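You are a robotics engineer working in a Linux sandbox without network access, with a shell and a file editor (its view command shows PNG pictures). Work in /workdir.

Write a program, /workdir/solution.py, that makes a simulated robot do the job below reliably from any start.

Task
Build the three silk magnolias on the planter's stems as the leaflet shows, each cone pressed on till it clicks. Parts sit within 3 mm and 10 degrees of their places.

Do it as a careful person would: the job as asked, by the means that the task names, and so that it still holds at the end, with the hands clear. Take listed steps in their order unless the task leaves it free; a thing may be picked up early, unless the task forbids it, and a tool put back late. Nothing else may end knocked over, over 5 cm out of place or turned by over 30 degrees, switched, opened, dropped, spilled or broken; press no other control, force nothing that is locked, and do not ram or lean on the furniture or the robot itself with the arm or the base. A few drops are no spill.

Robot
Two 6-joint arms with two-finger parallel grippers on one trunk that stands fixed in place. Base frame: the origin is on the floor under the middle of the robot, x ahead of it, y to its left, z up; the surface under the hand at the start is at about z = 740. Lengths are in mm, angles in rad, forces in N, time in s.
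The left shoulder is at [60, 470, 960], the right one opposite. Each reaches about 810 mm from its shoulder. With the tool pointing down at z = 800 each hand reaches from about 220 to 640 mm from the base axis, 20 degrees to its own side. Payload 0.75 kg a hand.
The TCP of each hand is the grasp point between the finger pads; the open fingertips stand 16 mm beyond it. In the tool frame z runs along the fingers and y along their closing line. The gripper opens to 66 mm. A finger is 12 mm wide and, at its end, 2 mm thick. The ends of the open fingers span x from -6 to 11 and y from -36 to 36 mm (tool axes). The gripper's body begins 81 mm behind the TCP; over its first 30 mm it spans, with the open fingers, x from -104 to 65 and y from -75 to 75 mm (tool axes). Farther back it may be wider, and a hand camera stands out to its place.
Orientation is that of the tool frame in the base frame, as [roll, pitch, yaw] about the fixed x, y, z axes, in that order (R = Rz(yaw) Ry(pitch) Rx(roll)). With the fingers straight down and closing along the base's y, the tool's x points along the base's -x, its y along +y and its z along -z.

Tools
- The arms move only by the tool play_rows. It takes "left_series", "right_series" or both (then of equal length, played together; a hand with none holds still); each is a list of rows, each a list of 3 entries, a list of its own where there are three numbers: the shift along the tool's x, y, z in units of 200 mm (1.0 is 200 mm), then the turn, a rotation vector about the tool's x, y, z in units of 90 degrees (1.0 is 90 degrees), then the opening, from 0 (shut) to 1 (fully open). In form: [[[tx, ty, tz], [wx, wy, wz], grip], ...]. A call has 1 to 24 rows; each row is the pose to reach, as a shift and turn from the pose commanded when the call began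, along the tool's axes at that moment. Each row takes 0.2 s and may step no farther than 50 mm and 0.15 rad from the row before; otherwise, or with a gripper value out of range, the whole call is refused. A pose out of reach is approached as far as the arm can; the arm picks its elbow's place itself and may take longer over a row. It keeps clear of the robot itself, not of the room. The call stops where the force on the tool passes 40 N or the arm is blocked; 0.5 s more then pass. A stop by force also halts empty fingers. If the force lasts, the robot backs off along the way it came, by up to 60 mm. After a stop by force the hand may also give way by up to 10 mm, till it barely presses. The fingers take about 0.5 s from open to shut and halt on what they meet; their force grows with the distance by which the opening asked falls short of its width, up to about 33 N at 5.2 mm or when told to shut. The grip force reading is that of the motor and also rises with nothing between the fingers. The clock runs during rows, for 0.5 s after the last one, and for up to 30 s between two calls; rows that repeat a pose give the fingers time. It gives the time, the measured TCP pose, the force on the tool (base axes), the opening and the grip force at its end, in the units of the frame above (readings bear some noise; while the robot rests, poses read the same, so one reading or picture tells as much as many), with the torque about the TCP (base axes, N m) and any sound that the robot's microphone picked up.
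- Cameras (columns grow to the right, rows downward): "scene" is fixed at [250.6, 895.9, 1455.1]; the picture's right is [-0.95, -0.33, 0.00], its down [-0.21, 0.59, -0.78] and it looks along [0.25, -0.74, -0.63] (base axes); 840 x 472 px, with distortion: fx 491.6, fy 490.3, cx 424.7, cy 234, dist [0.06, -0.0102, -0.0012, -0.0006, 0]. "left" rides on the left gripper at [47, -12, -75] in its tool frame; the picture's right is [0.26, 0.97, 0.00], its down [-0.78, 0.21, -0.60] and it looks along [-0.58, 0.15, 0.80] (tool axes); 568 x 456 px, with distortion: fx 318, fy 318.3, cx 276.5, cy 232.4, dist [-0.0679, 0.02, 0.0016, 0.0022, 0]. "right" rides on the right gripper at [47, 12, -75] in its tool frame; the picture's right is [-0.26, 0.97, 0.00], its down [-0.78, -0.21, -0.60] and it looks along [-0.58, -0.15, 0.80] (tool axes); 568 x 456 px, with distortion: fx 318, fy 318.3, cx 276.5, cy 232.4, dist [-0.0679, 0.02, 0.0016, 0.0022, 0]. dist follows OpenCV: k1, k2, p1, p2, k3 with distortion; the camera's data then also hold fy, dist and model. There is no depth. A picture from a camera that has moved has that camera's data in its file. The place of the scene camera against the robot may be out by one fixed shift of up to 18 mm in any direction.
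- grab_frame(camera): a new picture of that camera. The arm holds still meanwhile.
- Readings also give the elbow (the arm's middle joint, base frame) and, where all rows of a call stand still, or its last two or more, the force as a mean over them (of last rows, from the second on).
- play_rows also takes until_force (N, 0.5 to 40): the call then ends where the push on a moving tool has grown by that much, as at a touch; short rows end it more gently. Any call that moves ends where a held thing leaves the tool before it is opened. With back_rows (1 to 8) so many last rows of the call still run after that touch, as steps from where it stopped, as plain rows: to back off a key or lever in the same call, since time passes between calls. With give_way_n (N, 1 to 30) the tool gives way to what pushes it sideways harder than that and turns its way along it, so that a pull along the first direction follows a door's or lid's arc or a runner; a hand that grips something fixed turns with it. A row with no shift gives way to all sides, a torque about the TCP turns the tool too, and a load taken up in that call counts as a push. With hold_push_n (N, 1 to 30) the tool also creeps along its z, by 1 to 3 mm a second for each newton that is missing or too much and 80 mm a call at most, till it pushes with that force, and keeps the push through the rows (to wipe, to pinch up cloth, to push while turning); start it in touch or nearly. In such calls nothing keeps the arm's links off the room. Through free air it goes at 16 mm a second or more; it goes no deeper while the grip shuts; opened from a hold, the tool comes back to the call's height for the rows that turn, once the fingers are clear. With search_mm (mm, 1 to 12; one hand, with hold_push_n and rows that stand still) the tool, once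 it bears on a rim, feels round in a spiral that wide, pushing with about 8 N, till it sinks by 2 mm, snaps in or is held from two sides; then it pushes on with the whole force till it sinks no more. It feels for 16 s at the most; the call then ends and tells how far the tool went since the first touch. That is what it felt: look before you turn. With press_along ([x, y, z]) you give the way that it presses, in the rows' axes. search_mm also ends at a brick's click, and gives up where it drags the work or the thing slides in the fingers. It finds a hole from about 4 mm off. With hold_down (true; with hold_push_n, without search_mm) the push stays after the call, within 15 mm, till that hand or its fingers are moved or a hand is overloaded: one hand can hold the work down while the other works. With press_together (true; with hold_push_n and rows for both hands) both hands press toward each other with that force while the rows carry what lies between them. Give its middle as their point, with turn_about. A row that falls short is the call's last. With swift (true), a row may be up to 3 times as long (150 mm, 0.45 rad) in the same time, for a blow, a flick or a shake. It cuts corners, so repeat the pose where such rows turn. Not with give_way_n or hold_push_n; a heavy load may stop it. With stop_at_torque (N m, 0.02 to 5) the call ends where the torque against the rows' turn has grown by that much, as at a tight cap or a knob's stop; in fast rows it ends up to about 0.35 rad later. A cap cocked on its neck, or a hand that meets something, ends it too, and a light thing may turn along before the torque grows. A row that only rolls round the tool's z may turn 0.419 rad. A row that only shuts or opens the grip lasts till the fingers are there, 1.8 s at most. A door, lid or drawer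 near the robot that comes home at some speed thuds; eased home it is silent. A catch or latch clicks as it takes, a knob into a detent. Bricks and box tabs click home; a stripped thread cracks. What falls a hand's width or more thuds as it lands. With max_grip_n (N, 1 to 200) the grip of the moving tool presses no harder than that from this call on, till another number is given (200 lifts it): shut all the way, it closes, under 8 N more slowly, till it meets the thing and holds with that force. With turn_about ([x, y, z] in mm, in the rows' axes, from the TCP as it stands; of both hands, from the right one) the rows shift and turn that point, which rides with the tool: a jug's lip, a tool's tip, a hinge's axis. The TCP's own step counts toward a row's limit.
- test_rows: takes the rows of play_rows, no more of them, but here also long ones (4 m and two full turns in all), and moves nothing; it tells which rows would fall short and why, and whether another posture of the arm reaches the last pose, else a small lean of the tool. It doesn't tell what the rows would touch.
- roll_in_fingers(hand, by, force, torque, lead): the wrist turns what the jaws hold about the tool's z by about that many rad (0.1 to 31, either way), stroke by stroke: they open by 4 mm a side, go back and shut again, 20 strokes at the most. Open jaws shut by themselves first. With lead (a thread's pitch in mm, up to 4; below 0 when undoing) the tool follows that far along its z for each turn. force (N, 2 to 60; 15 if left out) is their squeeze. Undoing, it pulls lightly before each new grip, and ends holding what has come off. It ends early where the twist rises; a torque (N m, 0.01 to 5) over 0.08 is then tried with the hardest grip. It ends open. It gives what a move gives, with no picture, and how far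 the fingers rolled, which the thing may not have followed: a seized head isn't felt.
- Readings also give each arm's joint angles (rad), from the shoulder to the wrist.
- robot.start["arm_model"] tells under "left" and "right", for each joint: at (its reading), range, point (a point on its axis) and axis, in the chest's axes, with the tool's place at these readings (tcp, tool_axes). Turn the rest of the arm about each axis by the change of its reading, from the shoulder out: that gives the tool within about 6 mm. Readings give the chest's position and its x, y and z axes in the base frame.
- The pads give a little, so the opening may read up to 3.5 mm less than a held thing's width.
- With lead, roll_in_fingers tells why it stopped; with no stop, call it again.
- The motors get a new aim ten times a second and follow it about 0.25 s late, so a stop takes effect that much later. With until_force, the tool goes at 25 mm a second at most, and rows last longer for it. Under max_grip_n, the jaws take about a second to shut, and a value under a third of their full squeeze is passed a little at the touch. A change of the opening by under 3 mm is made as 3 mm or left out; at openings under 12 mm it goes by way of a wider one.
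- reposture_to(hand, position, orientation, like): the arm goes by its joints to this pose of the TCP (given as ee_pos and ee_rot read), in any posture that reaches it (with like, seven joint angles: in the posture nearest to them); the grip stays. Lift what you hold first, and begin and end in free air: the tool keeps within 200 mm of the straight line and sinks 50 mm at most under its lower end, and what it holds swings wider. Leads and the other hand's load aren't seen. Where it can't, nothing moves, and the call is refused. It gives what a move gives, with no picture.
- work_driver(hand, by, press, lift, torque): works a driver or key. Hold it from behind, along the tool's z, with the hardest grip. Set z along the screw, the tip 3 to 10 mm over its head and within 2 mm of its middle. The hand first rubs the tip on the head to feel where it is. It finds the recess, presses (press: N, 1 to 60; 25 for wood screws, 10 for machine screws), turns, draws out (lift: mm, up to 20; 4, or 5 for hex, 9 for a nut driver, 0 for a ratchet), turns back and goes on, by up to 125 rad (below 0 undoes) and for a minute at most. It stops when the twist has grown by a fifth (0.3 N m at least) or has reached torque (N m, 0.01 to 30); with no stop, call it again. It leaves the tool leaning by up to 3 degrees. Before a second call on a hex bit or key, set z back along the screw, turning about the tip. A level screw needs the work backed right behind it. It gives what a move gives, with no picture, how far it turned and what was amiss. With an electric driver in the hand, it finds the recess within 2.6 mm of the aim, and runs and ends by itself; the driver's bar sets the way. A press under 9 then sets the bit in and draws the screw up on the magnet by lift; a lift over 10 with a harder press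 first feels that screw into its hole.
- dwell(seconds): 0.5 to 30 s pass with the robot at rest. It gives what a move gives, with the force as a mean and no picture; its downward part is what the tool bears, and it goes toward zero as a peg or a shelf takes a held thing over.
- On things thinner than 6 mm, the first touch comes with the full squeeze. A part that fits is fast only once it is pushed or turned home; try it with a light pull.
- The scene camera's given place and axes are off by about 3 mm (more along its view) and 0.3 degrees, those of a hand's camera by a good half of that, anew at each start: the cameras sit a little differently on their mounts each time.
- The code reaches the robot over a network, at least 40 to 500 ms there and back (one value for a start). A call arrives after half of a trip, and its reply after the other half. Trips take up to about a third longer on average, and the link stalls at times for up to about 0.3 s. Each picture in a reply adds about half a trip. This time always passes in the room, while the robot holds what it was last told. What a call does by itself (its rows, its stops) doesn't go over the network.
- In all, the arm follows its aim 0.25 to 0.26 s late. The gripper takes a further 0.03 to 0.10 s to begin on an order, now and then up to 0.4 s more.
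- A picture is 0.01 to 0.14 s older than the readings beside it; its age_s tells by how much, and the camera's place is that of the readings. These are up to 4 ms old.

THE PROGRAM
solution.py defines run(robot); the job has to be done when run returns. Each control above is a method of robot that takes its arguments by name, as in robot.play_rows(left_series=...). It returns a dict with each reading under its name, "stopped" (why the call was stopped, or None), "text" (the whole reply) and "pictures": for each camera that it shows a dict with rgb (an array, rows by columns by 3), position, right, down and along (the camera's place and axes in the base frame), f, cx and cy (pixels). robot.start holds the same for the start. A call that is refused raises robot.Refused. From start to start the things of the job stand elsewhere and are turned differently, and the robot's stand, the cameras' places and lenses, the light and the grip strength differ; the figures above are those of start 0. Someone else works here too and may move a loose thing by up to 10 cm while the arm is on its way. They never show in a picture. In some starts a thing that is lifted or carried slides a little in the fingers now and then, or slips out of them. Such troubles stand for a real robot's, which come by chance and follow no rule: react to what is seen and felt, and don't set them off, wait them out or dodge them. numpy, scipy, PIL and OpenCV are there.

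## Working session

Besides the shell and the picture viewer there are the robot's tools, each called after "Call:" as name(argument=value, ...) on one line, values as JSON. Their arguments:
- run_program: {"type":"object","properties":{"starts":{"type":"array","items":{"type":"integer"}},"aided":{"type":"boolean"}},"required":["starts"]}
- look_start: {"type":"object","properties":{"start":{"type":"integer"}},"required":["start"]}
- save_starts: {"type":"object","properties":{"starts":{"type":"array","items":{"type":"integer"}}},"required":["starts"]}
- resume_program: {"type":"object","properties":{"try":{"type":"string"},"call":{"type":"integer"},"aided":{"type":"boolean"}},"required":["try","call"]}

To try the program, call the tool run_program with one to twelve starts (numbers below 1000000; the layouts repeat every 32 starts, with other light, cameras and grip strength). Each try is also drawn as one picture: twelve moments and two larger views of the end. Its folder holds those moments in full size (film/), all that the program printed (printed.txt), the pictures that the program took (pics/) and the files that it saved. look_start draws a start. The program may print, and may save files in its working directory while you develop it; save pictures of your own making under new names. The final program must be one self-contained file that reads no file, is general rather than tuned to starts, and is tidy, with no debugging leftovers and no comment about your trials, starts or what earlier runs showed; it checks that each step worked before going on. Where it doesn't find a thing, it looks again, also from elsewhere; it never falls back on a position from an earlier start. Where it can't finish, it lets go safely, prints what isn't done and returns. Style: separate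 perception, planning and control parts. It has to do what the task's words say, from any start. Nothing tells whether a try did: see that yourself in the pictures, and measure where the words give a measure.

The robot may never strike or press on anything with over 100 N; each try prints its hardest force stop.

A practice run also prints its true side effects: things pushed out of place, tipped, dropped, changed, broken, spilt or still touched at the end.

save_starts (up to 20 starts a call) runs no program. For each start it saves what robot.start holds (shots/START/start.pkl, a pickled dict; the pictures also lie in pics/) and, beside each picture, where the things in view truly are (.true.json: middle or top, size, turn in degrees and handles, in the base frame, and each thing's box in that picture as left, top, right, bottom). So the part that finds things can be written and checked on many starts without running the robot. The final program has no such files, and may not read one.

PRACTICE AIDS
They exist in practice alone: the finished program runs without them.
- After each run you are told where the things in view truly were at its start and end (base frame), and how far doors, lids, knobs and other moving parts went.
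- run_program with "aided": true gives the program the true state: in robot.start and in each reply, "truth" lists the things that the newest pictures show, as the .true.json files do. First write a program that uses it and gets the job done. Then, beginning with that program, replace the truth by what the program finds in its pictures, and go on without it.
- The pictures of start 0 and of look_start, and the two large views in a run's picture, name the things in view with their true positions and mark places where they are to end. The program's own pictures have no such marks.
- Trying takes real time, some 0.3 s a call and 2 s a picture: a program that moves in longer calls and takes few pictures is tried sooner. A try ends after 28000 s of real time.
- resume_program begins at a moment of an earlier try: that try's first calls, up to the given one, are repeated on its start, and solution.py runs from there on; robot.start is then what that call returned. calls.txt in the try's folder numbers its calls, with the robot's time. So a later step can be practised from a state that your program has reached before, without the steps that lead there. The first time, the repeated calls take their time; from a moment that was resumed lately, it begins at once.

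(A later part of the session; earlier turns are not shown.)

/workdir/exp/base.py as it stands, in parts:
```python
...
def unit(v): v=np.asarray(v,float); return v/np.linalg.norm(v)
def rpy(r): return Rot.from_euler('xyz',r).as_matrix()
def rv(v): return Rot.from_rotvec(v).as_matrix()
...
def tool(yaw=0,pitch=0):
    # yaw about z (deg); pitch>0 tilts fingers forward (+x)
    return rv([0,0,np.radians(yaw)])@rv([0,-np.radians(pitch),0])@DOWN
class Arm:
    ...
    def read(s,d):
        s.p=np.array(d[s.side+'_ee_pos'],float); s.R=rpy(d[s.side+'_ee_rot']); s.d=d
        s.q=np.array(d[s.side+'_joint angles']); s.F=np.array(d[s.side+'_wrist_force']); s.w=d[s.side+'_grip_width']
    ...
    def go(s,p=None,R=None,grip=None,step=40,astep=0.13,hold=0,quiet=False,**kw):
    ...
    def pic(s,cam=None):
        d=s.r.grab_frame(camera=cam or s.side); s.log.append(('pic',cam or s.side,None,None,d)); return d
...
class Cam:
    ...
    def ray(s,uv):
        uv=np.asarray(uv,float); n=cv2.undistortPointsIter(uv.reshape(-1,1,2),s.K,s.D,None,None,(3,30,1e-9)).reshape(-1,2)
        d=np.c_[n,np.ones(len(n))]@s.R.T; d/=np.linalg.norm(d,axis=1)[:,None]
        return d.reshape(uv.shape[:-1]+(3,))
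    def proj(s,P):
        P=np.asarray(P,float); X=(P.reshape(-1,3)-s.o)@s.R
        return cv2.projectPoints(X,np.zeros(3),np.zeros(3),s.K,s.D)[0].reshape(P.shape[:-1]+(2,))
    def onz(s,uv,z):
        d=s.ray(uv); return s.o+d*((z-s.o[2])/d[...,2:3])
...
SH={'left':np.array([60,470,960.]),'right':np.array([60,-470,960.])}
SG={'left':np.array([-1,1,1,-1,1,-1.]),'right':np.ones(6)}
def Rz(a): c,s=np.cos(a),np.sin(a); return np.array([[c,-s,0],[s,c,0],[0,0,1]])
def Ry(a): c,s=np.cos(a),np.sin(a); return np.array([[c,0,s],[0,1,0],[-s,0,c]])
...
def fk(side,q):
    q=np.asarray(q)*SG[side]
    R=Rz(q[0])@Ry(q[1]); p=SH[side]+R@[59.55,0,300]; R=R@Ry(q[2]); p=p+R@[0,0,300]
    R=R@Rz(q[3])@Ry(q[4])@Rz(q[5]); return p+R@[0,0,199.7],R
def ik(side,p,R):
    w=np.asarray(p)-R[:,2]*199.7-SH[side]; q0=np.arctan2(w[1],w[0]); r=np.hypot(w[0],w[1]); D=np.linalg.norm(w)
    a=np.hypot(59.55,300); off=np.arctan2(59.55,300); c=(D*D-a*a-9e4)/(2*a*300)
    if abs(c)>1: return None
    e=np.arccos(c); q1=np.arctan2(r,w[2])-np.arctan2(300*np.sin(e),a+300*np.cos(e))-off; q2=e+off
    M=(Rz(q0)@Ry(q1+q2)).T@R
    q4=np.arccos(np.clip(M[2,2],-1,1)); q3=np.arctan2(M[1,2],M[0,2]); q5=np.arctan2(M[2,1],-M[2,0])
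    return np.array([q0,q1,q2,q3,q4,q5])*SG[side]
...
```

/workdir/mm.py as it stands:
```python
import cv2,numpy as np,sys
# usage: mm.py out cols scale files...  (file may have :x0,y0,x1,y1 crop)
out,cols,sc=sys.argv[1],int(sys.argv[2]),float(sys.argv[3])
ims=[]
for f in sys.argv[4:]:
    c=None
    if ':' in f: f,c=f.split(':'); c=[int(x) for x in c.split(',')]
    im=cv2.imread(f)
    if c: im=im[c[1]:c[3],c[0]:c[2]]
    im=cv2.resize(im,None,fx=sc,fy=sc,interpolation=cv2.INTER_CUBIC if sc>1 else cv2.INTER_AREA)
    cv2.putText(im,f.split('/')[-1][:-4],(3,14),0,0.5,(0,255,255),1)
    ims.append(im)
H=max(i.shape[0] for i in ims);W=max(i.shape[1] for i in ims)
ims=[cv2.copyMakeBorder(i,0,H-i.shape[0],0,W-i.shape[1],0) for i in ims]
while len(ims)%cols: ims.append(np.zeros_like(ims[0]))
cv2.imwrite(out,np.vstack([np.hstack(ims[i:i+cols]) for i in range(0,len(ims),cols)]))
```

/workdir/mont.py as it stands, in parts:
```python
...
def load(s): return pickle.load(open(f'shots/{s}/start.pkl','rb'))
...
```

```bash
cd /workdir; cat > t.py <<'E'
exec(open('exp/base.py').read())
L=pickle.load(open('runs/007_start27/log.pkl','rb'))
P=[];last=None
for e in L:
    if e[0]=='go': last=e[4]
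    if e[0]=='pic' and e[1]=='left': P.append((Cam(e[4]['pictures']['left']),last))
c0=P[0][0]; g0=cv2.cvtColor(c0.rgb,cv2.COLOR_RGB2GRAY)
mask=cv2.erode((cv2.GaussianBlur(g0,(0,0),2)>60).astype(np.uint8),np.ones((21,21)))
pts=cv2.goodFeaturesToTrack(g0,300,0.02,6,mask=mask)
im=c0.rgb.copy()
for p in pts[:,0]: cv2.circle(im,(int(p[0]),int(p[1])),2,(255,0,0))
cv2.imwrite('v/a.png',im[...,::-1])
# leaflet plane
A=np.array([687.67,403.68,740]);B=np.array([634.41,-9.75,740]);C=np.array([866.9,394.5,960]);n=unit(np.cross(B-A,C-A))
d=c0.ray(pts[:,0]);X=c0.o+d*(((A-c0.o)@n)/(d@n))[:,None]
ok=(X[:,2]>745)&(X[:,1]>0)&(X[:,1]<400)
print(ok.sum())
for i,(c,l) in enumerate(P[1:]):
    g=cv2.cvtColor(c.rgb,cv2.COLOR_RGB2GRAY)
    p1,st,er=cv2.calcOpticalFlowPyrLK(g0,g,pts,None,winSize=(15,15),maxLevel=3)
    m=ok&(st[:,0]>0)
    d1=c.ray(p1[m,0]); d0=X[m]-c.o; d0/=np.linalg.norm(d0,axis=1)[:,None]
    k=np.ones(m.sum(),bool)
    for it in range(4):
        r,_=Rot.align_vectors(d0[k],d1[k]); e=np.linalg.norm(r.apply(d1)-d0,axis=1); k=e<max(2.5*np.median(e),2e-4)
    print('joint',i//2,'from','+-'[i%2],'true-minus-read rot (mrad)',r.as_rotvec()*1000,'res px %.2f'%(np.median(e)*318),'dq',(ik('left',l['left_ee_pos'],rpy(l['left_ee_rot']))-ik('left',P[0][1]['left_ee_pos'],rpy(P[0][1]['left_ee_rot'])))*1000)
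E
python3 t.py
```

```text
248
joint 0 from + true-minus-read rot (mrad) [-0.04  0.86 -0.57] res px 0.09 dq [ 12.08   5.07   3.78 -18.63  -7.26  14.07]
joint 0 from - true-minus-read rot (mrad) [0.55 0.31 0.2 ] res px 0.09 dq [ 6.06  5.97  4.94 -9.47 -7.15  9.53]
joint 1 from + true-minus-read rot (mrad) [0.13 1.31 0.27] res px 0.23 dq [ 3.15 20.24  6.28 -6.87 -5.69  4.78]
joint 1 from - true-minus-read rot (mrad) [-0.43  0.21  0.04] res px 0.07 dq [ 2.68 -3.44  5.62 -8.19 -3.37  3.36]
joint 2 from + true-minus-read rot (mrad) [0.36 0.49 0.16] res px 0.19 dq [  2.16  -0.22  13.52   1.75   0.83 -10.52]
joint 2 from - true-minus-read rot (mrad) [ 0.09 -0.5   0.47] res px 0.15 dq [ -3.31   0.22   2.63   6.38  -2.57 -17.11]
joint 3 from + true-minus-read rot (mrad) [ 0.03 -0.02 -0.1 ] res px 0.26 dq [ 0.52  1.95  1.71  6.28  2.48 -3.25]
joint 3 from - true-minus-read rot (mrad) [ 0.01 -0.36  0.27] res px 0.10 dq [ 0.59  5.66  3.89 -8.02 -0.71 -0.22]
joint 4 from + true-minus-read rot (mrad) [0.04 0.08 0.68] res px 0.09 dq [-0.05  6.99  4.03 -0.2   5.02 -3.23]
joint 4 from - true-minus-read rot (mrad) [0.22 0.69 0.63] res px 0.08 dq [ 0.54  8.7   1.99 -6.67 -9.84  1.01]
joint 5 from + true-minus-read rot (mrad) [ 0.51 -0.04  0.71] res px 0.17 dq [  0.22   7.42   5.8    8.61 -10.95 -10.65]
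joint 5 from - true-minus-read rot (mrad) [ 0.02 -0.15  1.04] res px 0.13 dq [  1.58   8.87   4.54   0.89  -9.31 -16.85]
```

View /workdir/v/a.png

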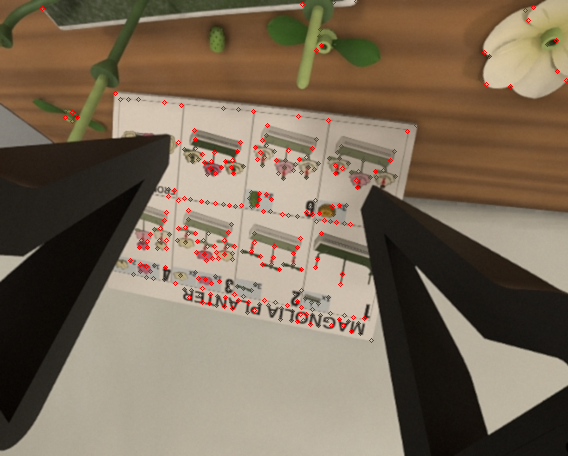

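```bash
cd /workdir; P=runs/007_start27/pics; F=$(ls $P/*right.png | tail -n +2 | head -6); python3 mm.py v/m.png 3 1.0 $F
```

```text
(no output)
```

View /workdir/v/m.png

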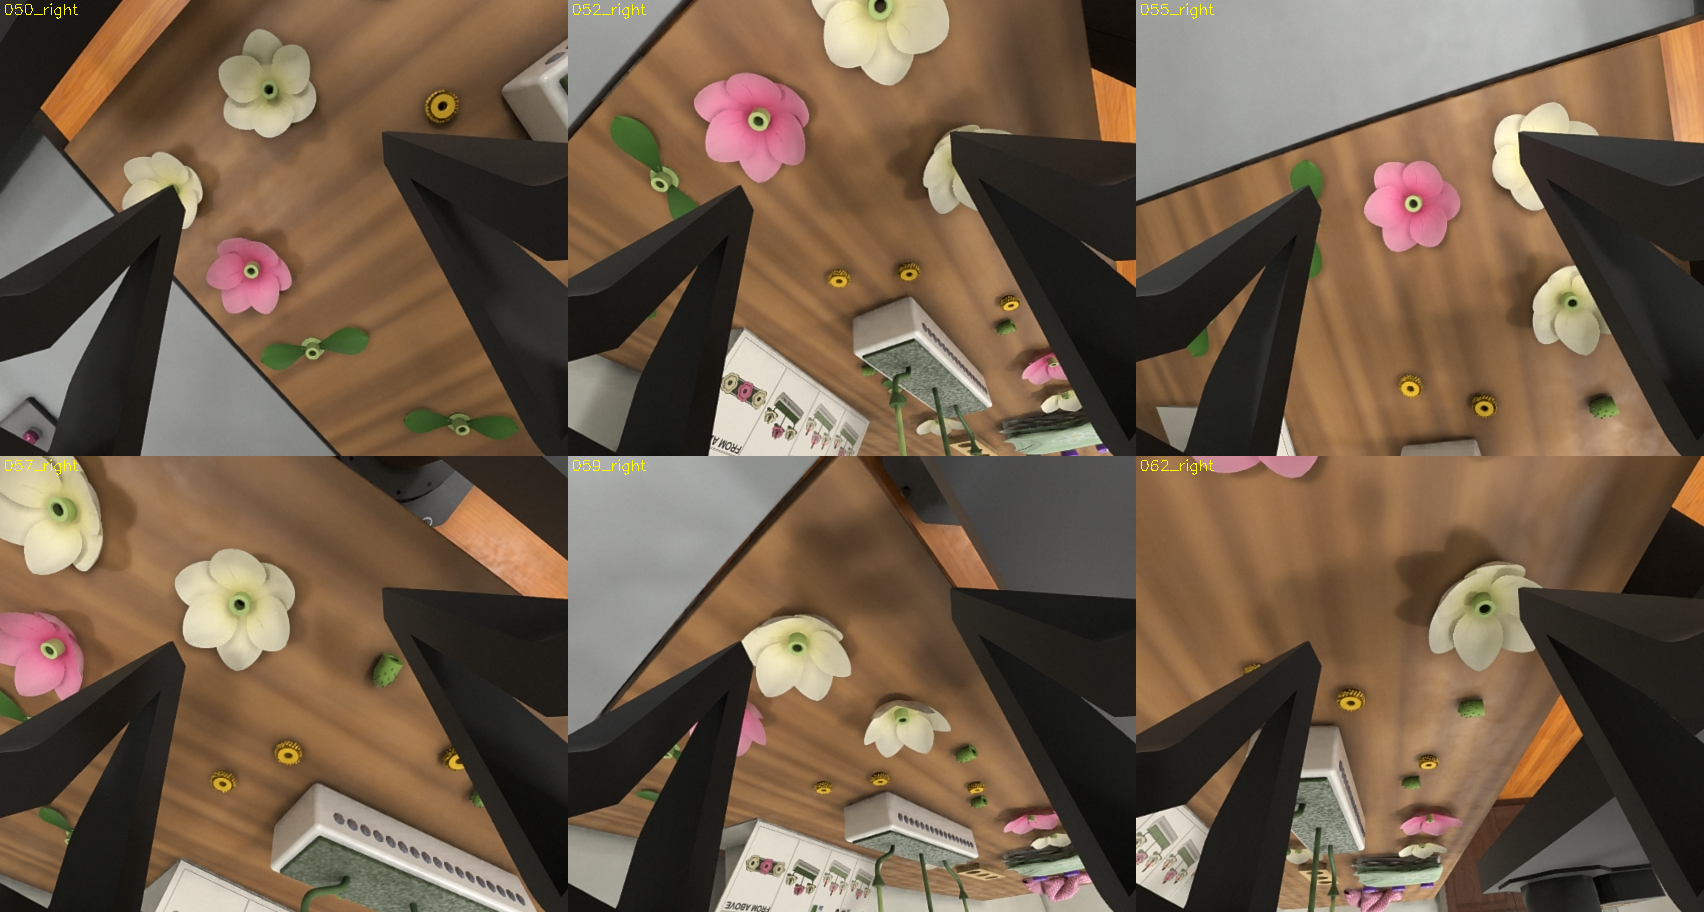

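```bash
cd /workdir; cat > exp/holes.py <<'E'
from scipy import ndimage as ndi
def holes(rgb):
    """dark spots ringed by hub green or stamen yellow"""
    f=rgb.astype(np.float32); G=cv2.GaussianBlur(f[...,1],(0,0),0.7)
    out=[]
    # fill by reconstruction
    lg=np.log(G+8)
    cl=cv2.morphologyEx(lg,cv2.MORPH_CLOSE,cv2.getStructuringElement(cv2.MORPH_ELLIPSE,(25,25)))
    mins=(G==ndi.minimum_filter(G,7))&(cl-lg>0.35)
    H,W=G.shape
    for y,x in zip(*np.nonzero(mins)):
        r=22
        if x<4 or y<4 or x>W-5 or y>H-5: continue
        x0,y0=max(x-r,0),max(y-r,0); g=G[y0:y+r+1,x0:x+r+1]; c=f[y0:y+r+1,x0:x+r+1]
        lo=G[y,x]; hi=np.exp(cl[y,x])-8; res=None
        for fr in (0.35,0.5,0.6):
            lab,_=ndi.label(g<lo+(hi-lo)*fr); m=lab==lab[y-y0,x-x0]
            if m[0].any() or m[-1].any() or m[:,0].any() or m[:,-1].any(): break
            res=m
        if res is None or res.sum()<3: continue
        m=res; d=ndi.distance_transform_edt(~m); rr=np.sqrt(m.sum()/np.pi)
        ring=(d>0.9)&(d<=max(1.5,0.6*rr)); col=np.median(c[ring],0); R,Gc,B=col
        kind='hub' if Gc>R*1.03 and Gc>B*1.25 else 'stamen' if R>Gc>0.66*R and B<0.42*Gc else None
        if not kind: continue
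        top=np.median(g[ring]); lo2=np.median(g[m])
        w=np.clip((top-g)/(top-lo2),0,1)*(d<=1.1)
        yy,xx=np.indices(g.shape); u=np.array([(w*xx).sum(),(w*yy).sum()])/w.sum()+[x0,y0]
        if all(np.linalg.norm(u-o[1])>3 for o in out): out.append((kind,u,rr,col))
    return out
E
cat > t.py <<'E'
exec(open('exp/base.py').read());exec(open('exp/holes.py').read())
from scipy.optimize import least_squares
L=pickle.load(open('runs/007_start27/log.pkl','rb'))
T={}
for e in L:
    for t in e[4].get('truth',[]): T[(t['name'],tuple(t['centre']))]=t
pts=[(('stamen' if n.startswith('stam') else 'hub'),np.array([c[0],c[1],750 if n.startswith('stam') else 752.]),n) for (n,c) in T if n.split()[0] in('stamen','leaf','wide','narrow')]
P=[]
for e in L:
    if e[0]=='go': last=e[4]
    if e[0]=='pic' and e[1]=='right': P.append((Cam(e[4]['pictures']['right']),last))
obs=[];ims=[]
for i,(c,l) in enumerate(P):
    H=holes(c.rgb); im=c.rgb.copy()
    X=np.array([p[1] for p in pts]); U=c.proj(X); front=(X-c.o)@c.R[:,2]>50
    for k,u,rr,col in H:
        cv2.circle(im,tuple(np.round(u).astype(int)),8,(255,0,0))
        dd=np.linalg.norm(U-u,axis=1)+1e3*~front+1e3*np.array([p[0]!=k for p in pts]); j=dd.argmin()
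        if dd[j]<30: obs.append((i,j,u,rr)); cv2.line(im,tuple(np.round(u).astype(int)),tuple(np.round(U[j]).astype(int)),(0,0,255),2)
    ims.append(im)
cv2.imwrite('v/m.png',np.vstack([np.hstack(ims[i:i+3]) for i in (0,3)])[...,::-1])
pickle.dump((obs,pts,[(c.o,c.R,c.K,c.D,l) for c,l in P]),open('obs7.pkl','wb')); print(len(obs))
E
python3 t.py
```

```text
174
```

View /workdir/v/m.png

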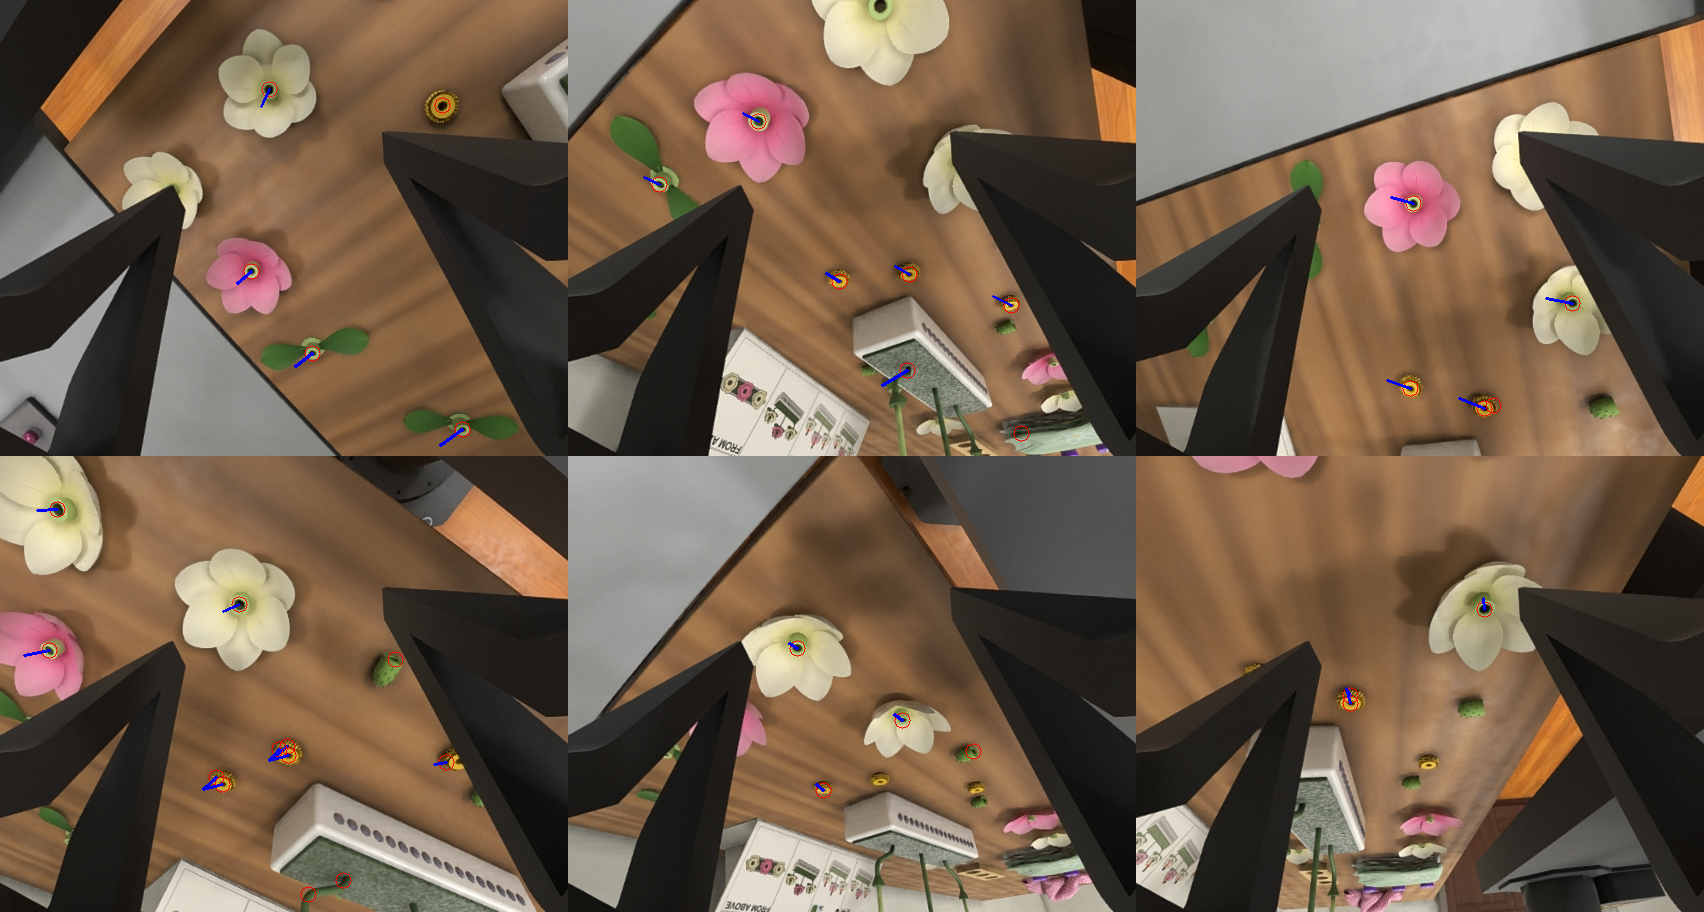

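```bash
cd /workdir; cat > t2.py <<'E'
exec(open('exp/base.py').read())
from scipy.optimize import least_squares
obs,pts,P=pickle.load(open('obs7.pkl','rb'))
best={}
for o in obs:
    if (o[0],o[1]) not in best or o[3]>best[o[0],o[1]][3]: best[o[0],o[1]]=o
obs=list(best.values()); print(len(obs))
side='right'
Q=[];M=[]
for o,R,K,D,l in P:
    p=np.array(l[side+'_ee_pos']);Rt=rpy(l[side+'_ee_rot']); Q.append(ik(side,p,Rt)); M.append((Rt.T@(o-p),Rt.T@R))
mo=np.mean([m[0] for m in M],0); mR=Rot.from_matrix([m[1] for m in M]).mean().as_matrix(); print(mo,mR.T, np.std([m[0] for m in M],0))
def frames(q):
    q=q*SG[side]; out=[]; R=Rz(q[0]); p=SH[side].copy(); out.append((p,R[:,2])); R=R@Ry(q[1]); out.append((p,R[:,1])); p=p+R@[59.55,0,300]; R=R@Ry(q[2]); out.append((p,R[:,1]))
    p=p+R@[0,0,300]; R=R@Rz(q[3]); out.append((p,R[:,2])); R=R@Ry(q[4]); out.append((p,R[:,1])); R=R@Rz(q[5]); out.append((p,R[:,2])); return out,p,R
def tau(q):
    f,w,R=frames(q); e=f[2][0]; s=f[1][0]
    ms=[(0.8,(s+e)/2*1,1),(0.75,(e+w)/2,2),(0.8,w+R@[-10,0,90],5)]
    return np.array([sum(np.cross(c-f[j][0],[0,0,-9.81*m])@f[j][1] for m,c,k in ms if j<=k)/1000 for j in range(6)])*SG[side]
TAU=np.array([tau(q) for q in Q])
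X0=np.array([p[1] for p in pts]); n=len(pts)
K,D=P[0][2],P[0][3]
def model(x,mode):
    cams=[]
    for q,t in zip(Q,TAU):
        dq=x[:6].copy()
        if 'sag' in mode: dq+=x[12:18]*t
        if 'play' in mode: dq+=x[18:24]*np.tanh(t/0.05)
        if 'gain' in mode: dq+=x[24:30]*(q-np.mean(Q,0))
        p,R=fk(side,q+dq)
        cams.append((p+R@(mo+x[6:9]*1000),R@rv(x[9:12])@mR))
    return cams
def res(x,mode,raw=False):
    cams=model(x,mode); X=X0+x[30:].reshape(-1,3)*1000
    Y=np.array([(X[j]-cams[i][0])@cams[i][1] for i,j,u,_ in obs]); U=cv2.projectPoints(Y,np.zeros(3),np.zeros(3),K,D)[0][:,0]
    r=(U-np.array([o[2] for o in obs]))
    if raw: return r
    return np.r_[r.ravel(),x[:30]/0.1,x[6:9]/0.01,(x[30:].reshape(-1,3)*1000/[1,1,4]).ravel()]
for mode in ([],['sag'],['play'],['gain'],['sag','play'],['sag','play','gain']):
    s=least_squares(res,np.zeros(30+3*n),args=(mode,),loss='soft_l1',f_scale=0.5,x_scale=0.01)
    r=np.linalg.norm(res(s.x,mode,True),axis=1)
    print(mode,'med %.2f p80 %.2f'%(np.median(r),np.percentile(r,80)))
    print('  off',s.x[:6]*1000,'mount',s.x[6:12]*1000,'\n  sag',s.x[12:18]*1000,'play',s.x[18:24]*1000,'gain',s.x[24:30]*1000)
print([ (p[2][:4],d) for p,d in zip(pts,np.round(s.x[30:].reshape(-1,3)*1000,1).tolist())])
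print(TAU.min(0),TAU.max(0))
E
python3 t2.py
```

```text
138
[ 47.11  12.55 -76.06] [[-0.26  0.97 -0.  ]
 [-0.78 -0.21 -0.6 ]
 [-0.58 -0.15  0.8 ]] [0.38 0.38 0.52]
[] med 0.72 p80 1.28
  off [ 14.05 -11.96   5.85 -49.63   8.94  32.66] mount [-1.84 -0.19  3.37 -3.61  0.8  30.51] 
  sag [-0. -0. -0.  0.  0. -0.] play [-0. -0. -0.  0. -0. -0.] gain [-0. -0.  0. -0.  0.  0.]
['sag'] med 0.64 p80 1.06
  off [ 12.43  10.52   1.01 -49.24  12.7   32.48] mount [-1.8  -0.19 -0.07 -3.62  2.15 30.39] 
  sag [  0.    -1.07  -2.43 -18.7   -7.23  -2.52] play [-0.  0.  0.  0.  0.  0.] gain [-0.  0.  0.  0.  0. -0.]
['play'] med 0.65 p80 1.15
  off [ 12.16  -2.95  -0.   -48.91  11.13  31.88] mount [-2.09 -0.24  2.03 -3.7   2.14 29.76] 
  sag [ 0.  0.  0.  0. -0.  0.] play [ 0.   -2.95 -0.   -1.5   0.8  -5.37] gain [ 0.  0.  0. -0.  0.  0.]
['gain'] med 0.55 p80 1.08
  off [ 11.61   7.91  -9.74 -48.51  12.79  33.85] mount [-1.39  0.2   0.14 -2.52 -0.24 29.43] 
  sag [-0.  0. -0.  0.  0.  0.] play [ 0. -0. -0.  0.  0.  0.] gain [-3.99  5.96 11.7  10.55 11.14  1.82]
['sag', 'play'] med 0.64 p80 1.01
  off [ 12.1    5.62  -0.09 -48.82  13.19  32.9 ] mount [-1.79 -0.06 -0.04 -3.18  2.06 29.89] 
  sag [  0.    -1.14  -2.25 -11.8  -10.88  -1.01] play [ -0.     5.62  -0.09  -1.05   0.59 -22.04] gain [-0. -0.  0.  0.  0. -0.]
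['sag', 'play', 'gain'] med 0.48 p80 1.00
  off [ 12.24   3.73 -12.66 -49.17  15.    34.41] mount [-1.06  0.33 -0.93 -2.11  0.57 29.61] 
  sag [ -0.     0.73   3.69 -36.13 -21.07   0.7 ] play [  0.     3.73 -12.66   0.14  -0.74  14.63] gain [-3.03  3.03 13.62 -7.1   2.43  2.61]
[('leaf', [-0.3, -0.0, -44.1]), ('wide', [-0.0, 0.0, -0.0]), ('narr', [0.7, -0.0, 0.7]), ('stam', [0.2, 0.0, 1.5]), ('leaf', [0.2, 0.0, 0.8]), ('wide', [0.0, -0.0, -0.0]), ('narr', [-0.8, 0.5, 0.8]), ('stam', [-0.2, -0.2, 2.5]), ('leaf', [0.3, 0.3, 0.3]), ('wide', [0.6, -0.1, -34.5]), ('narr', [0.1, -0.3, 1.1]), ('stam', [-0.7, -0.0, 1.6])]
[ 0.    2.53  2.56 -0.31 -0.21 -0.  ] [0.   7.32 3.32 0.25 0.23 0.  ]
```

```bash
cd /workdir
cat > exp/e5.py <<'E'
OFF={'right':np.array([14.0,-12,5.9,-49.6,8.9,63])/1000,'left':np.zeros(6)}
def goto(A,p,R,n=2,**kw):
    qt=ik(A.side,p,R)-OFF[A.side]; b=np.zeros(6)
    for i in range(n):
        A.go(*fk(A.side,qt+b),quiet=True,**kw); b+=0.8*(qt-ik(A.side,A.p,A.R))
    print('goto',p,fk(A.side,ik(A.side,A.p,A.R)+OFF[A.side])[0]-p,A.F,A.w)
def run(robot):
    t0=time.time()
    log=[('start',None,None,None,robot.start)]
    L=Arm(robot,'left',log); A=Arm(robot,'right',log)
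    L.go([300,300,1050],tool(-30,30))
    for name,c,yaw,op,h in [('narrow',[300,-99],57,0.42,8),('leaf',[520,-227],70,0.45,8),('stamen',[400,-2],54,0.6,6),('cone',[290,16],11,0.5,8)]:
        R=tool(yaw,25); g=np.array([*c,740+h])-R@[0,0,11]
        goto(A,g+[0,0,100],R,1,grip=op); A.pic()
        goto(A,g+[0,0,40],R); A.pic()
        goto(A,g+[0,0,15],R); A.pic()
        goto(A,g,R,3); A.pic()
        d=A.go(grip=0,hold=3); print(d['right_finger_force']); A.pic()
        goto(A,g+[0,0,60],R,1); A.pic()
        goto(A,[300,-40,1020],tool(60,25),1)
        goto(L,[275,100,1005],tool(-80,60),1); L.pic(); 
        goto(L,[290,60,990],tool(-80,70),1); L.pic(); 
        goto(A,[300,-40,1020],tool(70,75),1); L.pic(); 
        goto(A,[300,-30,1010],tool(70,105),1); L.pic(); A.pic()
        goto(L,[275,150,1020],tool(-80,60),1)
        goto(A,[300,-60,950],tool(60,25),1)
        goto(A,g+[0,0,60],R,1)
        goto(A,g+[0,0,6],R,1)
        A.go(grip=op,hold=2); goto(A,g+[0,0,100],R,1)
    pickle.dump(log,open('log.pkl','wb')); print(time.time()-t0)
E
cat exp/base.py exp/e5.py > solution.py
```

```text
(no output)
```

Call:
run_program(starts=[27], aided=true)

```text
start 27: the program ran to its end; ended at 161 s after 129 calls; force stops 6, the hardest at 43 N; side effects: none; picture: runs/008_start27/film.png
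truly, at the start (base frame, mm): stem planter middle [458.0, 179.0, 847.0], turned 91.0 degrees; leaf pair middle [567.0, 285.0, 746.0], turned -110.0 degrees; wide petal ring middle [310.0, 497.0, 751.0], turned -86.0 degrees; narrow petal ring middle [304.0, -230.0, 756.0], turned -173.0 degrees; stamen ring middle [468.0, -36.0, 745.0], turned 152.0 degrees; leaf pair middle [520.0, -227.0, 746.0], turned -110.0 degrees; wide petal ring middle [307.0, 329.0, 751.0], turned 48.0 degrees; narrow petal ring middle [414.0, -219.0, 756.0], turned -68.0 degrees; stamen ring middle [322.0, 124.0, 745.0], turned -163.0 degrees; leaf pair middle [686.0, -156.0, 746.0], turned 51.0 degrees; wide petal ring middle [565.0, 480.0, 751.0], turned 14.0 degrees; narrow petal ring middle [300.0, -99.0, 756.0], turned 148.0 degrees; stamen ring middle [400.0, -2.0, 745.0], turned 103.0 degrees; flower cone middle [554.0, 174.0, 748.0], turned 160.0 degrees; flower cone middle [342.0, 175.0, 748.0], turned 13.0 degrees; flower cone middle [290.0, 16.0, 748.0], turned 11.0 degrees
truly, at the end (base frame, mm): stem planter middle [422.0, 155.0, 847.0], turned 70.0 degrees; leaf pair middle [567.0, 285.0, 746.0], turned -110.0 degrees; wide petal ring middle [310.0, 497.0, 751.0], turned -86.0 degrees; narrow petal ring middle [304.0, -230.0, 756.0], turned -173.0 degrees; stamen ring middle [468.0, -36.0, 745.0], turned 152.0 degrees; leaf pair middle [520.0, -227.0, 746.0], turned -110.0 degrees; wide petal ring middle [307.0, 329.0, 751.0], turned 48.0 degrees; narrow petal ring middle [414.0, -219.0, 756.0], turned -68.0 degrees; stamen ring middle [322.0, 124.0, 745.0], turned -163.0 degrees; leaf pair middle [686.0, -156.0, 746.0], turned 51.0 degrees; wide petal ring middle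 [565.0, 480.0, 751.0], turned 14.0 degrees; stamen ring middle [377.0, -35.0, 745.0], turned 137.0 degrees; flower cone middle [554.0, 174.0, 748.0], turned 160.0 degrees; flower cone middle [342.0, 175.0, 748.0], turned 13.0 degrees
-4.3  9.8] 40.2
right t 100.6 cmd [ 408.85 -131.8   597.1 ] err [ 72.75 199.8  240.1 ] rot err [ 39.04 -24.56   1.59] F [ 0.6 -6.1  9.4] w 1.6 stop None []
32.9
goto [397.27  -5.76 815.97] [24.91 72.24 27.18] [-13.2 -11.6  10.2] 0.3
goto [300, -40, 1020] [  71.69   69.34 -179.55] [-14.8 -19.3  14.4] 0.0
goto [275, 100, 1005] [ 0.1  1.2 -3.9] [-3.5  6.8  0.1] 65.9
goto [290, 60, 990] [ 2.2  2.9 -3.3] [-4.7  4.6  2.3] 65.9
goto [300, -40, 1020] [  71.21   78.86 -155.75] [-4.4 -2.2 16.9] 0.0
goto [300, -30, 1010] [  71.66   70.9  -142.79] [-3.3 -6.1  2.4] 0.0
goto [275, 150, 1020] [ 2.  -0.4 -4.5] [ 5. -6. -1.] 65.9
goto [300, -60, 950] [ 76.53 105.1  -87.84] [-7.  -6.8 15.7] 0.0
goto [397.27  -5.76 815.97] [-11.75  57.    44.41] [11.8 17.   0.1] 0.0
goto [397.27  -5.76 761.97] [-3.99 72.22 84.78] [-13.  -24.   18.2] 0.0
right t 121.1 cmd [401.12  -6.77 757.79] err [12.28 61.67 76.61] rot err [13.5  -9.11 -1.21] F [ 1.8  3.8 -2.3] w 34.3 stop stopped in row 1 (right hand): the force on the tool passed its limit at 40 N (the readings are from after the stop); the commanded pose is now the measured one []
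goto [397.27  -5.76 855.97] [-15.24  50.39  68.76] [ 6.2 12.2 -2.7] 39.2
goto [285.44  15.11 857.97] [-15.72  45.07  65.27] [ -2.  -12.4   0. ] 33.2
goto [285.44  15.11 797.97] [-2.44 29.72 18.44] [-0.4  1.3  2.5] 33.2
goto [285.44  15.11 772.97] [ 1.29 29.28 17.32] [0.5 2.2 2.8] 33.2
goto [285.44  15.11 757.97] [-5.22 16.53  7.22] [0.  3.4 8.9] 32.7
right t 136.3 cmd [265.33 -69.87 697.93] err [17.87 92.27 59.37] rot err [ 14.12 -10.25   0.72] F [-3.8 -6.8 14.8] w 0.0 stop None []
25.8
goto [285.44  15.11 817.97] [-6.11 54.46 49.72] [-0.1  0.4 -7.5] 0.0
goto [300, -40, 1020] [-37.54  11.9   40.86] [ 1.6  7.8 -1.1] 0.0
goto [275, 100, 1005] [-1.9  3.9 -8.6] [-4.7  6.8  0. ] 65.9
goto [290, 60, 990] [ 0.4  4.4 -6.3] [-5.   6.4  1.4] 65.9
goto [300, -40, 1020] [-39.87   9.77  55.38] [-0.8  1.5  3.7] 0.0
goto [300, -30, 1010] [-36.43   8.34  52.41] [-2.7 -6.3  4.4] 0.0
goto [275, 150, 1020] [ 6.5 -3.1 -5.7] [ 5.7 -6.4 -0.6] 65.9
goto [300, -60, 950] [-29.82  29.52  52.2 ] [-1.2  2.  -5.2] 0.0
goto [285.44  15.11 817.97] [  4.39  87.46 121.39] [ -2.  -11.4   1.2] 0.0
goto [285.44  15.11 763.97] [ 20.16 113.03 130.6 ] [ -3.7 -10.6   3.3] 0.0
right t 159.5 cmd [285.71  13.18 756.55] err [ 24.89 112.12 128.55] rot err [ 30.8  -18.54   1.37] F [0.8 3.3 1. ] w 32.9 stop None []
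goto [285.44  15.11 857.97] [ -4.19  71.6  102.67] [ 3.2 11.8 -3.5] 32.9
202.05021452903748
```

```bash
cd /workdir; head -42 runs/008_start27/printed.txt | cut -c1-220;  P=runs/008_start27/pics; F=$(ls $P/*.png | tail -n +4 | head -11); python3 mm.py v/m.png 4 0.85 $F
```

```text
left t 1.9 cmd [ 300.  300. 1050.] err [ 0.  -2.1  0.9] rot err [ 0.32  0.19 -0.01] F [ 3.3 -4.1  4.1] w 65.9 stop None []
goto [ 297.47 -102.9   857.97] [-0.33  1.34  5.83] [1.  3.1 3.7] 28.1
goto [ 297.47 -102.9   797.97] [-0.3   1.22  0.44] [-1.5 -2.   2.1] 28.1
goto [ 297.47 -102.9   772.97] [0.98 0.7  0.43] [ 1.2 -1.   4.5] 28.1
goto [ 297.47 -102.9   757.97] [ 4.25  4.99 13.87] [-5.2 -9.4 15.4] 27.8
right t 15.3 cmd [ 296.75 -111.65  732.99] err [ 9.95 11.95 33.81] rot err [ 3.19 -2.85  0.36] F [-2.5 -4.8 11.2] w 12.7 stop None []
33.3
goto [ 297.47 -102.9   817.97] [ 1.18  2.8  15.65] [ 1.5  2.6 -6.3] 12.7
goto [300, -40, 1020] [-3.5  -6.31 21.19] [-2.8 -5.1 -3.8] 12.7
goto [275, 100, 1005] [-0.8  4.2 -2.1] [-5.8  4.5 -0.5] 65.9
goto [290, 60, 990] [-1.2  3.6 -1.6] [-4.9  6.5  1.4] 65.9
goto [300, -40, 1020] [-4.22 -3.85 31.63] [-0.2  1.7  3.3] 12.7
goto [300, -30, 1010] [-3.03 -5.32 27.39] [-3.  -5.5  3.6] 12.7
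goto [275, 150, 1020] [ 3.2 -1.9 -2. ] [ 6.3 -5.9 -0.4] 65.9
goto [300, -60, 950] [-4.98  7.98 36.77] [ 2.2  1.3 -2.9] 12.7
goto [ 297.47 -102.9   817.97] [34.55 80.17 50.52] [-4.5 -6.3  4.4] 12.7
goto [ 297.47 -102.9   763.97] [ 51.66 104.6   60.45] [-3.5 -6.4  4.5] 12.7
right t 38.8 cmd [ 302.59 -104.07  760.92] err [ 56.71 100.37  58.38] rot err [ 28.7  -16.03   2.05] F [2.  2.9 0.4] w 27.8 stop None []
goto [ 297.47 -102.9   857.97] [28.26 63.17 38.81] [ 3.9  6.3 -7.4] 27.8
goto [ 518.41 -231.37  857.97] [32.08 69.84 41.31] [-10.7  -2.6   2.8] 30.8
goto [ 518.41 -231.37  797.97] [65.68 11.16 -3.78] [10.9  3.7 -8.5] 30.8
goto [ 518.41 -231.37  772.97] [47.9  33.18 -6.17] [ 8.2  6.6 -5.4] 30.8
goto [ 518.41 -231.37  757.97] [47.81 11.26 10.39] [-6.6 -1.8  2.4] 28.4
right t 57.0 cmd [ 499.07 -435.04  781.06] err [ 72.53 210.44 -15.56] rot err [ 34.29 -18.98   6.74] F [-0.9  0.4  0.1] w 0.0 stop None []
25.7
goto [ 518.41 -231.37  817.97] [ 13.94 154.95  85.28] [-6.6 -3.5  1. ] 0.0
goto [300, -40, 1020] [-67.31   4.09  62.75] [ 1.2  4.6 -5. ] 0.0
goto [275, 100, 1005] [-1.8  4.8 -2.4] [-3.   5.9 -0.2] 65.9
goto [290, 60, 990] [ 0.5  4.6 -3.8] [-5.2  5.6  1.7] 65.9
goto [300, -40, 1020] [-68.97   6.11  66.13] [3.3 8.7 0.9] 0.0
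goto [300, -30, 1010] [-71.76   5.07  78.05] [-1.2  1.7  3.9] 0.0
goto [275, 150, 1020] [ 4.1 -2.9 -3.4] [ 5.5 -5.6 -0.7] 65.9
goto [300, -60, 950] [-67.59  18.87 100.79] [-1.8  1.5 -4.6] 0.0
goto [ 518.41 -231.37  817.97] [-11.84 125.72 128.03] [-9.4 -3.8  2.1] 0.0
goto [ 518.41 -231.37  763.97] [  4.31 157.75 141.11] [-8.5 -4.6  2.5] 0.0
right t 79.2 cmd [ 523.96 -233.05  761.97] err [ 12.24 151.95 140.43] rot err [ 36.79 -21.57   4.24] F [-2.5 -3.3  2. ] w 30.0 stop None []
goto [ 518.41 -231.37  857.97] [-21.72 102.96 108.21] [10.3  5.7 -4.3] 30.0
goto [397.27  -5.76 855.97] [-56.14  55.   194.07] [-1.5 -3.9  0.3] 40.0
goto [397.27  -5.76 795.97] [-29.7   88.15 219.04] [-2.3 -2.7  3.6] 40.0
goto [397.27  -5.76 770.97] [137.08  28.86 290.1 ] [ -7.4 -11.    2.9] 40.0
goto [397.27  -5.76 755.97] [62.81 89.25 86.83] [-4.2 -4.3  9.8] 40.2
right t 100.6 cmd [ 408.85 -131.8   597.1 ] err [ 72.75 199.8  240.1 ] rot err [ 39.04 -24.56   1.59] F [ 0.6 -6.1  9.4] w 1.6 stop None []
```

View /workdir/v/m.png

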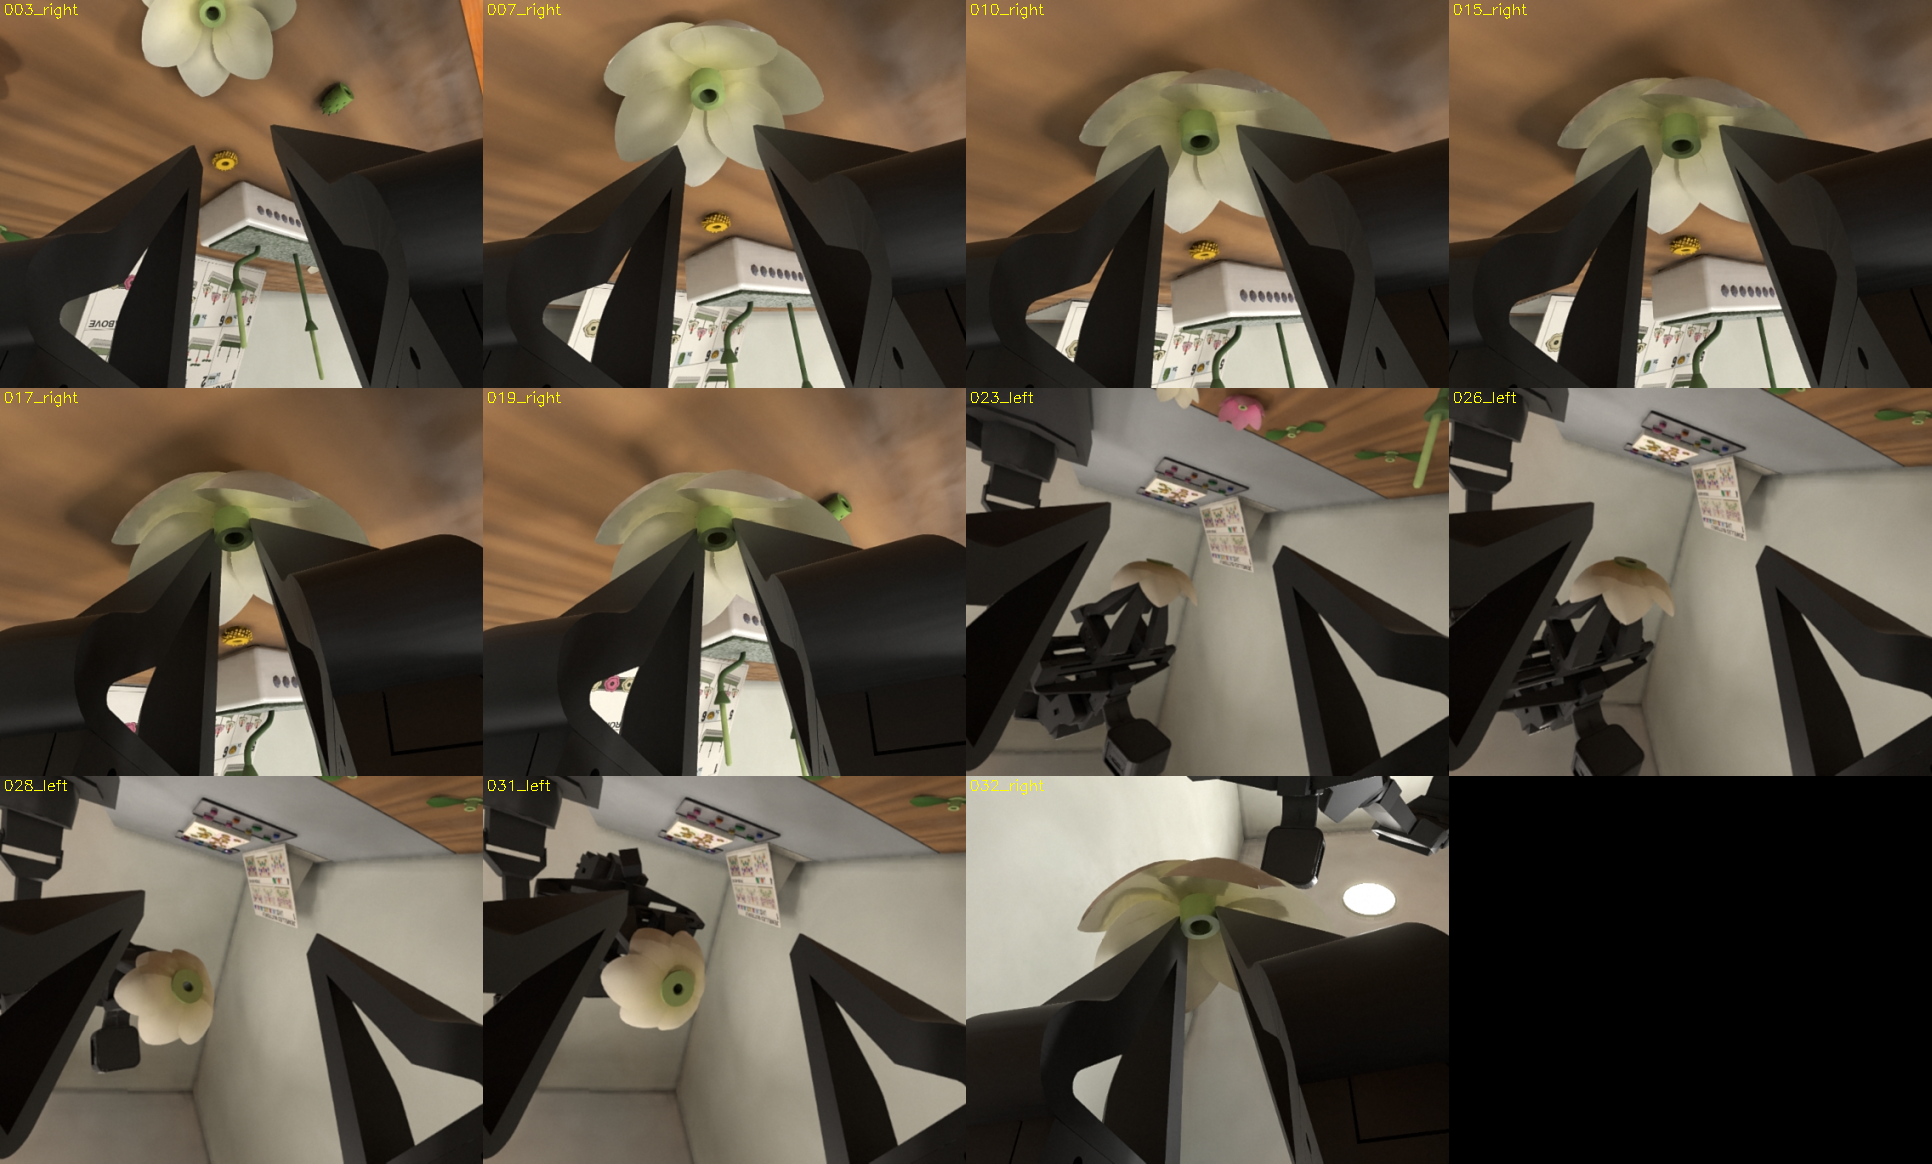

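```bash
cd /workdir; P=runs/008_start27/pics; python3 mm.py v/m.png 3 4.5 $P/007_right.png:205,55,325,175 $P/015_right.png:205,100,345,220 $P/017_right.png:205,100,345,220 $P/023_left.png:150,180,290,300 $P/026_left.png:135,180,275,300 $P/031_left.png:180,170,320,300; python3 - <<'E'
exec(open('exp/base.py').read());exec(open('exp/holes.py').read())
L=pickle.load(open('runs/008_start27/log.pkl','rb'))
OFF=np.array([14.0,-12,5.9,-49.6,8.9,63])/1000
n=0
for e in L:
    if e[0]=='go': last=e[4]
    if e[0]=='go' and n<5: print(e[4]['right_ee_pos'],e[2],e[4]['right_wrist_force'],e[4]['stopped'])
    if e[0]=='pic' and e[1]=='right':
        c=Cam(e[4]['pictures']['right']); n+=1
        p=np.array(last['right_ee_pos']);R=rpy(last['right_ee_rot']); p2,R2=fk('right',ik('right',p,R)+OFF)
        c.o=p2+R2@R.T@(c.o-p); c.R=R2@R.T@c.R
        print(n,p2,[(h[0],h[1],round(h[2],1),c.onz(h[1],752)) for h in holes(c.rgb)])
        if n>5: break
E
```

```text
[332.1, -118.3, 1035.6] [ 300.  300. 1050.] [-4.2, -4.2, -2.7] None
[300.5, -100.5, 861.2] [ 300.84 -101.89  855.35] [1.0, 3.1, 3.7] None
1 [ 297.14 -101.56  863.8 ] [('hub', array([250.36,  15.32]), np.float64(8.2), array([298.7 , -99.64, 752.  ])), ('hub', array([408.76, 108.15]), np.float64(3.1), array([275.11,  16.65, 752.  ])), ('stamen', array([256.98, 186.41]), np.float64(2.0), array([398.49,  -9.77, 752.  ])), ('stamen', array([264.82, 192.16]), np.float64(3.3), array([400.77,   1.02, 752.  ]))]
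[302.5, -99.7, 800.6] [ 301.99 -103.28  795.07] [0.4, 1.5, 3.9] None
[301.7, -102.1, 795.5] [ 301.56 -106.2   790.7 ] [-1.5, -2.0, 2.1] None
2 [ 297.17 -101.68  798.41] [('hub', array([264.97, 112.33]), np.float64(9.2), array([299.89, -97.65, 752.  ])), ('stamen', array([274.72, 266.63]), np.float64(3.1), array([404.57,   5.97, 752.  ]))]
[302.0, -101.5, 775.7] [ 302.44 -103.87  769.96] [-1.2, -0.8, 3.9] None
[303.5, -103.2, 770.4] [ 302.74 -105.8   765.38] [1.2, -1.0, 4.5] None
3 [ 298.45 -102.2   773.4 ] [('hub', array([275.05, 166.8 ]), np.float64(10.1), array([301.65, -96.13, 752.  ])), ('stamen', array([280.68, 299.52]), np.float64(2.9), array([407.86,   9.37, 752.  ]))]
[305.4, -100.6, 768.6] [ 302.69 -104.21  754.89] [-5.3, -8.6, 22.8] None
[306.9, -99.5, 769.0] [ 300.45 -107.38  744.02] [-0.2, -1.6, 4.0] stopped in row 1 (right hand): the force on the tool passed its limit at 40 N (the readings are from after the stop); the commanded pose is now the measured one
[307.0, -99.2, 768.8] [ 296.75 -111.65  732.99] [-5.2, -9.4, 15.4] None
4 [301.72 -97.91 771.84] [('hub', array([274.09, 171.8 ]), np.float64(10.5), array([306.33, -90.92, 752.  ])), ('stamen', array([278.12, 294.02]), np.float64(2.8), array([408.61,  10.15, 752.  ]))]
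[306.7, -99.7, 766.8] [ 296.75 -111.65  732.99] [-2.5, -4.8, 11.2] None
5 [301.47 -98.4  769.86] [('hub', array([290.38, 166.14]), np.float64(4.0), array([299.67, -91.17, 752.  ])), ('hub', array([275.66, 176.17]), np.float64(9.7), array([306.24, -91.45, 752.  ])), ('stamen', array([279.14, 297.72]), np.float64(2.9), array([409.62,  10.87, 752.  ]))]
6 [ 298.65 -100.1   833.62] [('hub', array([426.06, 136.71]), np.float64(3.4), array([275.28,  17.84, 752.  ])), ('hub', array([293.92, 165.83]), np.float64(2.9), array([344.21, -27.63, 752.  ])), ('hub', array([275.2 , 176.66]), np.float64(9.9), array([359.51, -29.59, 752.  ]))]
```

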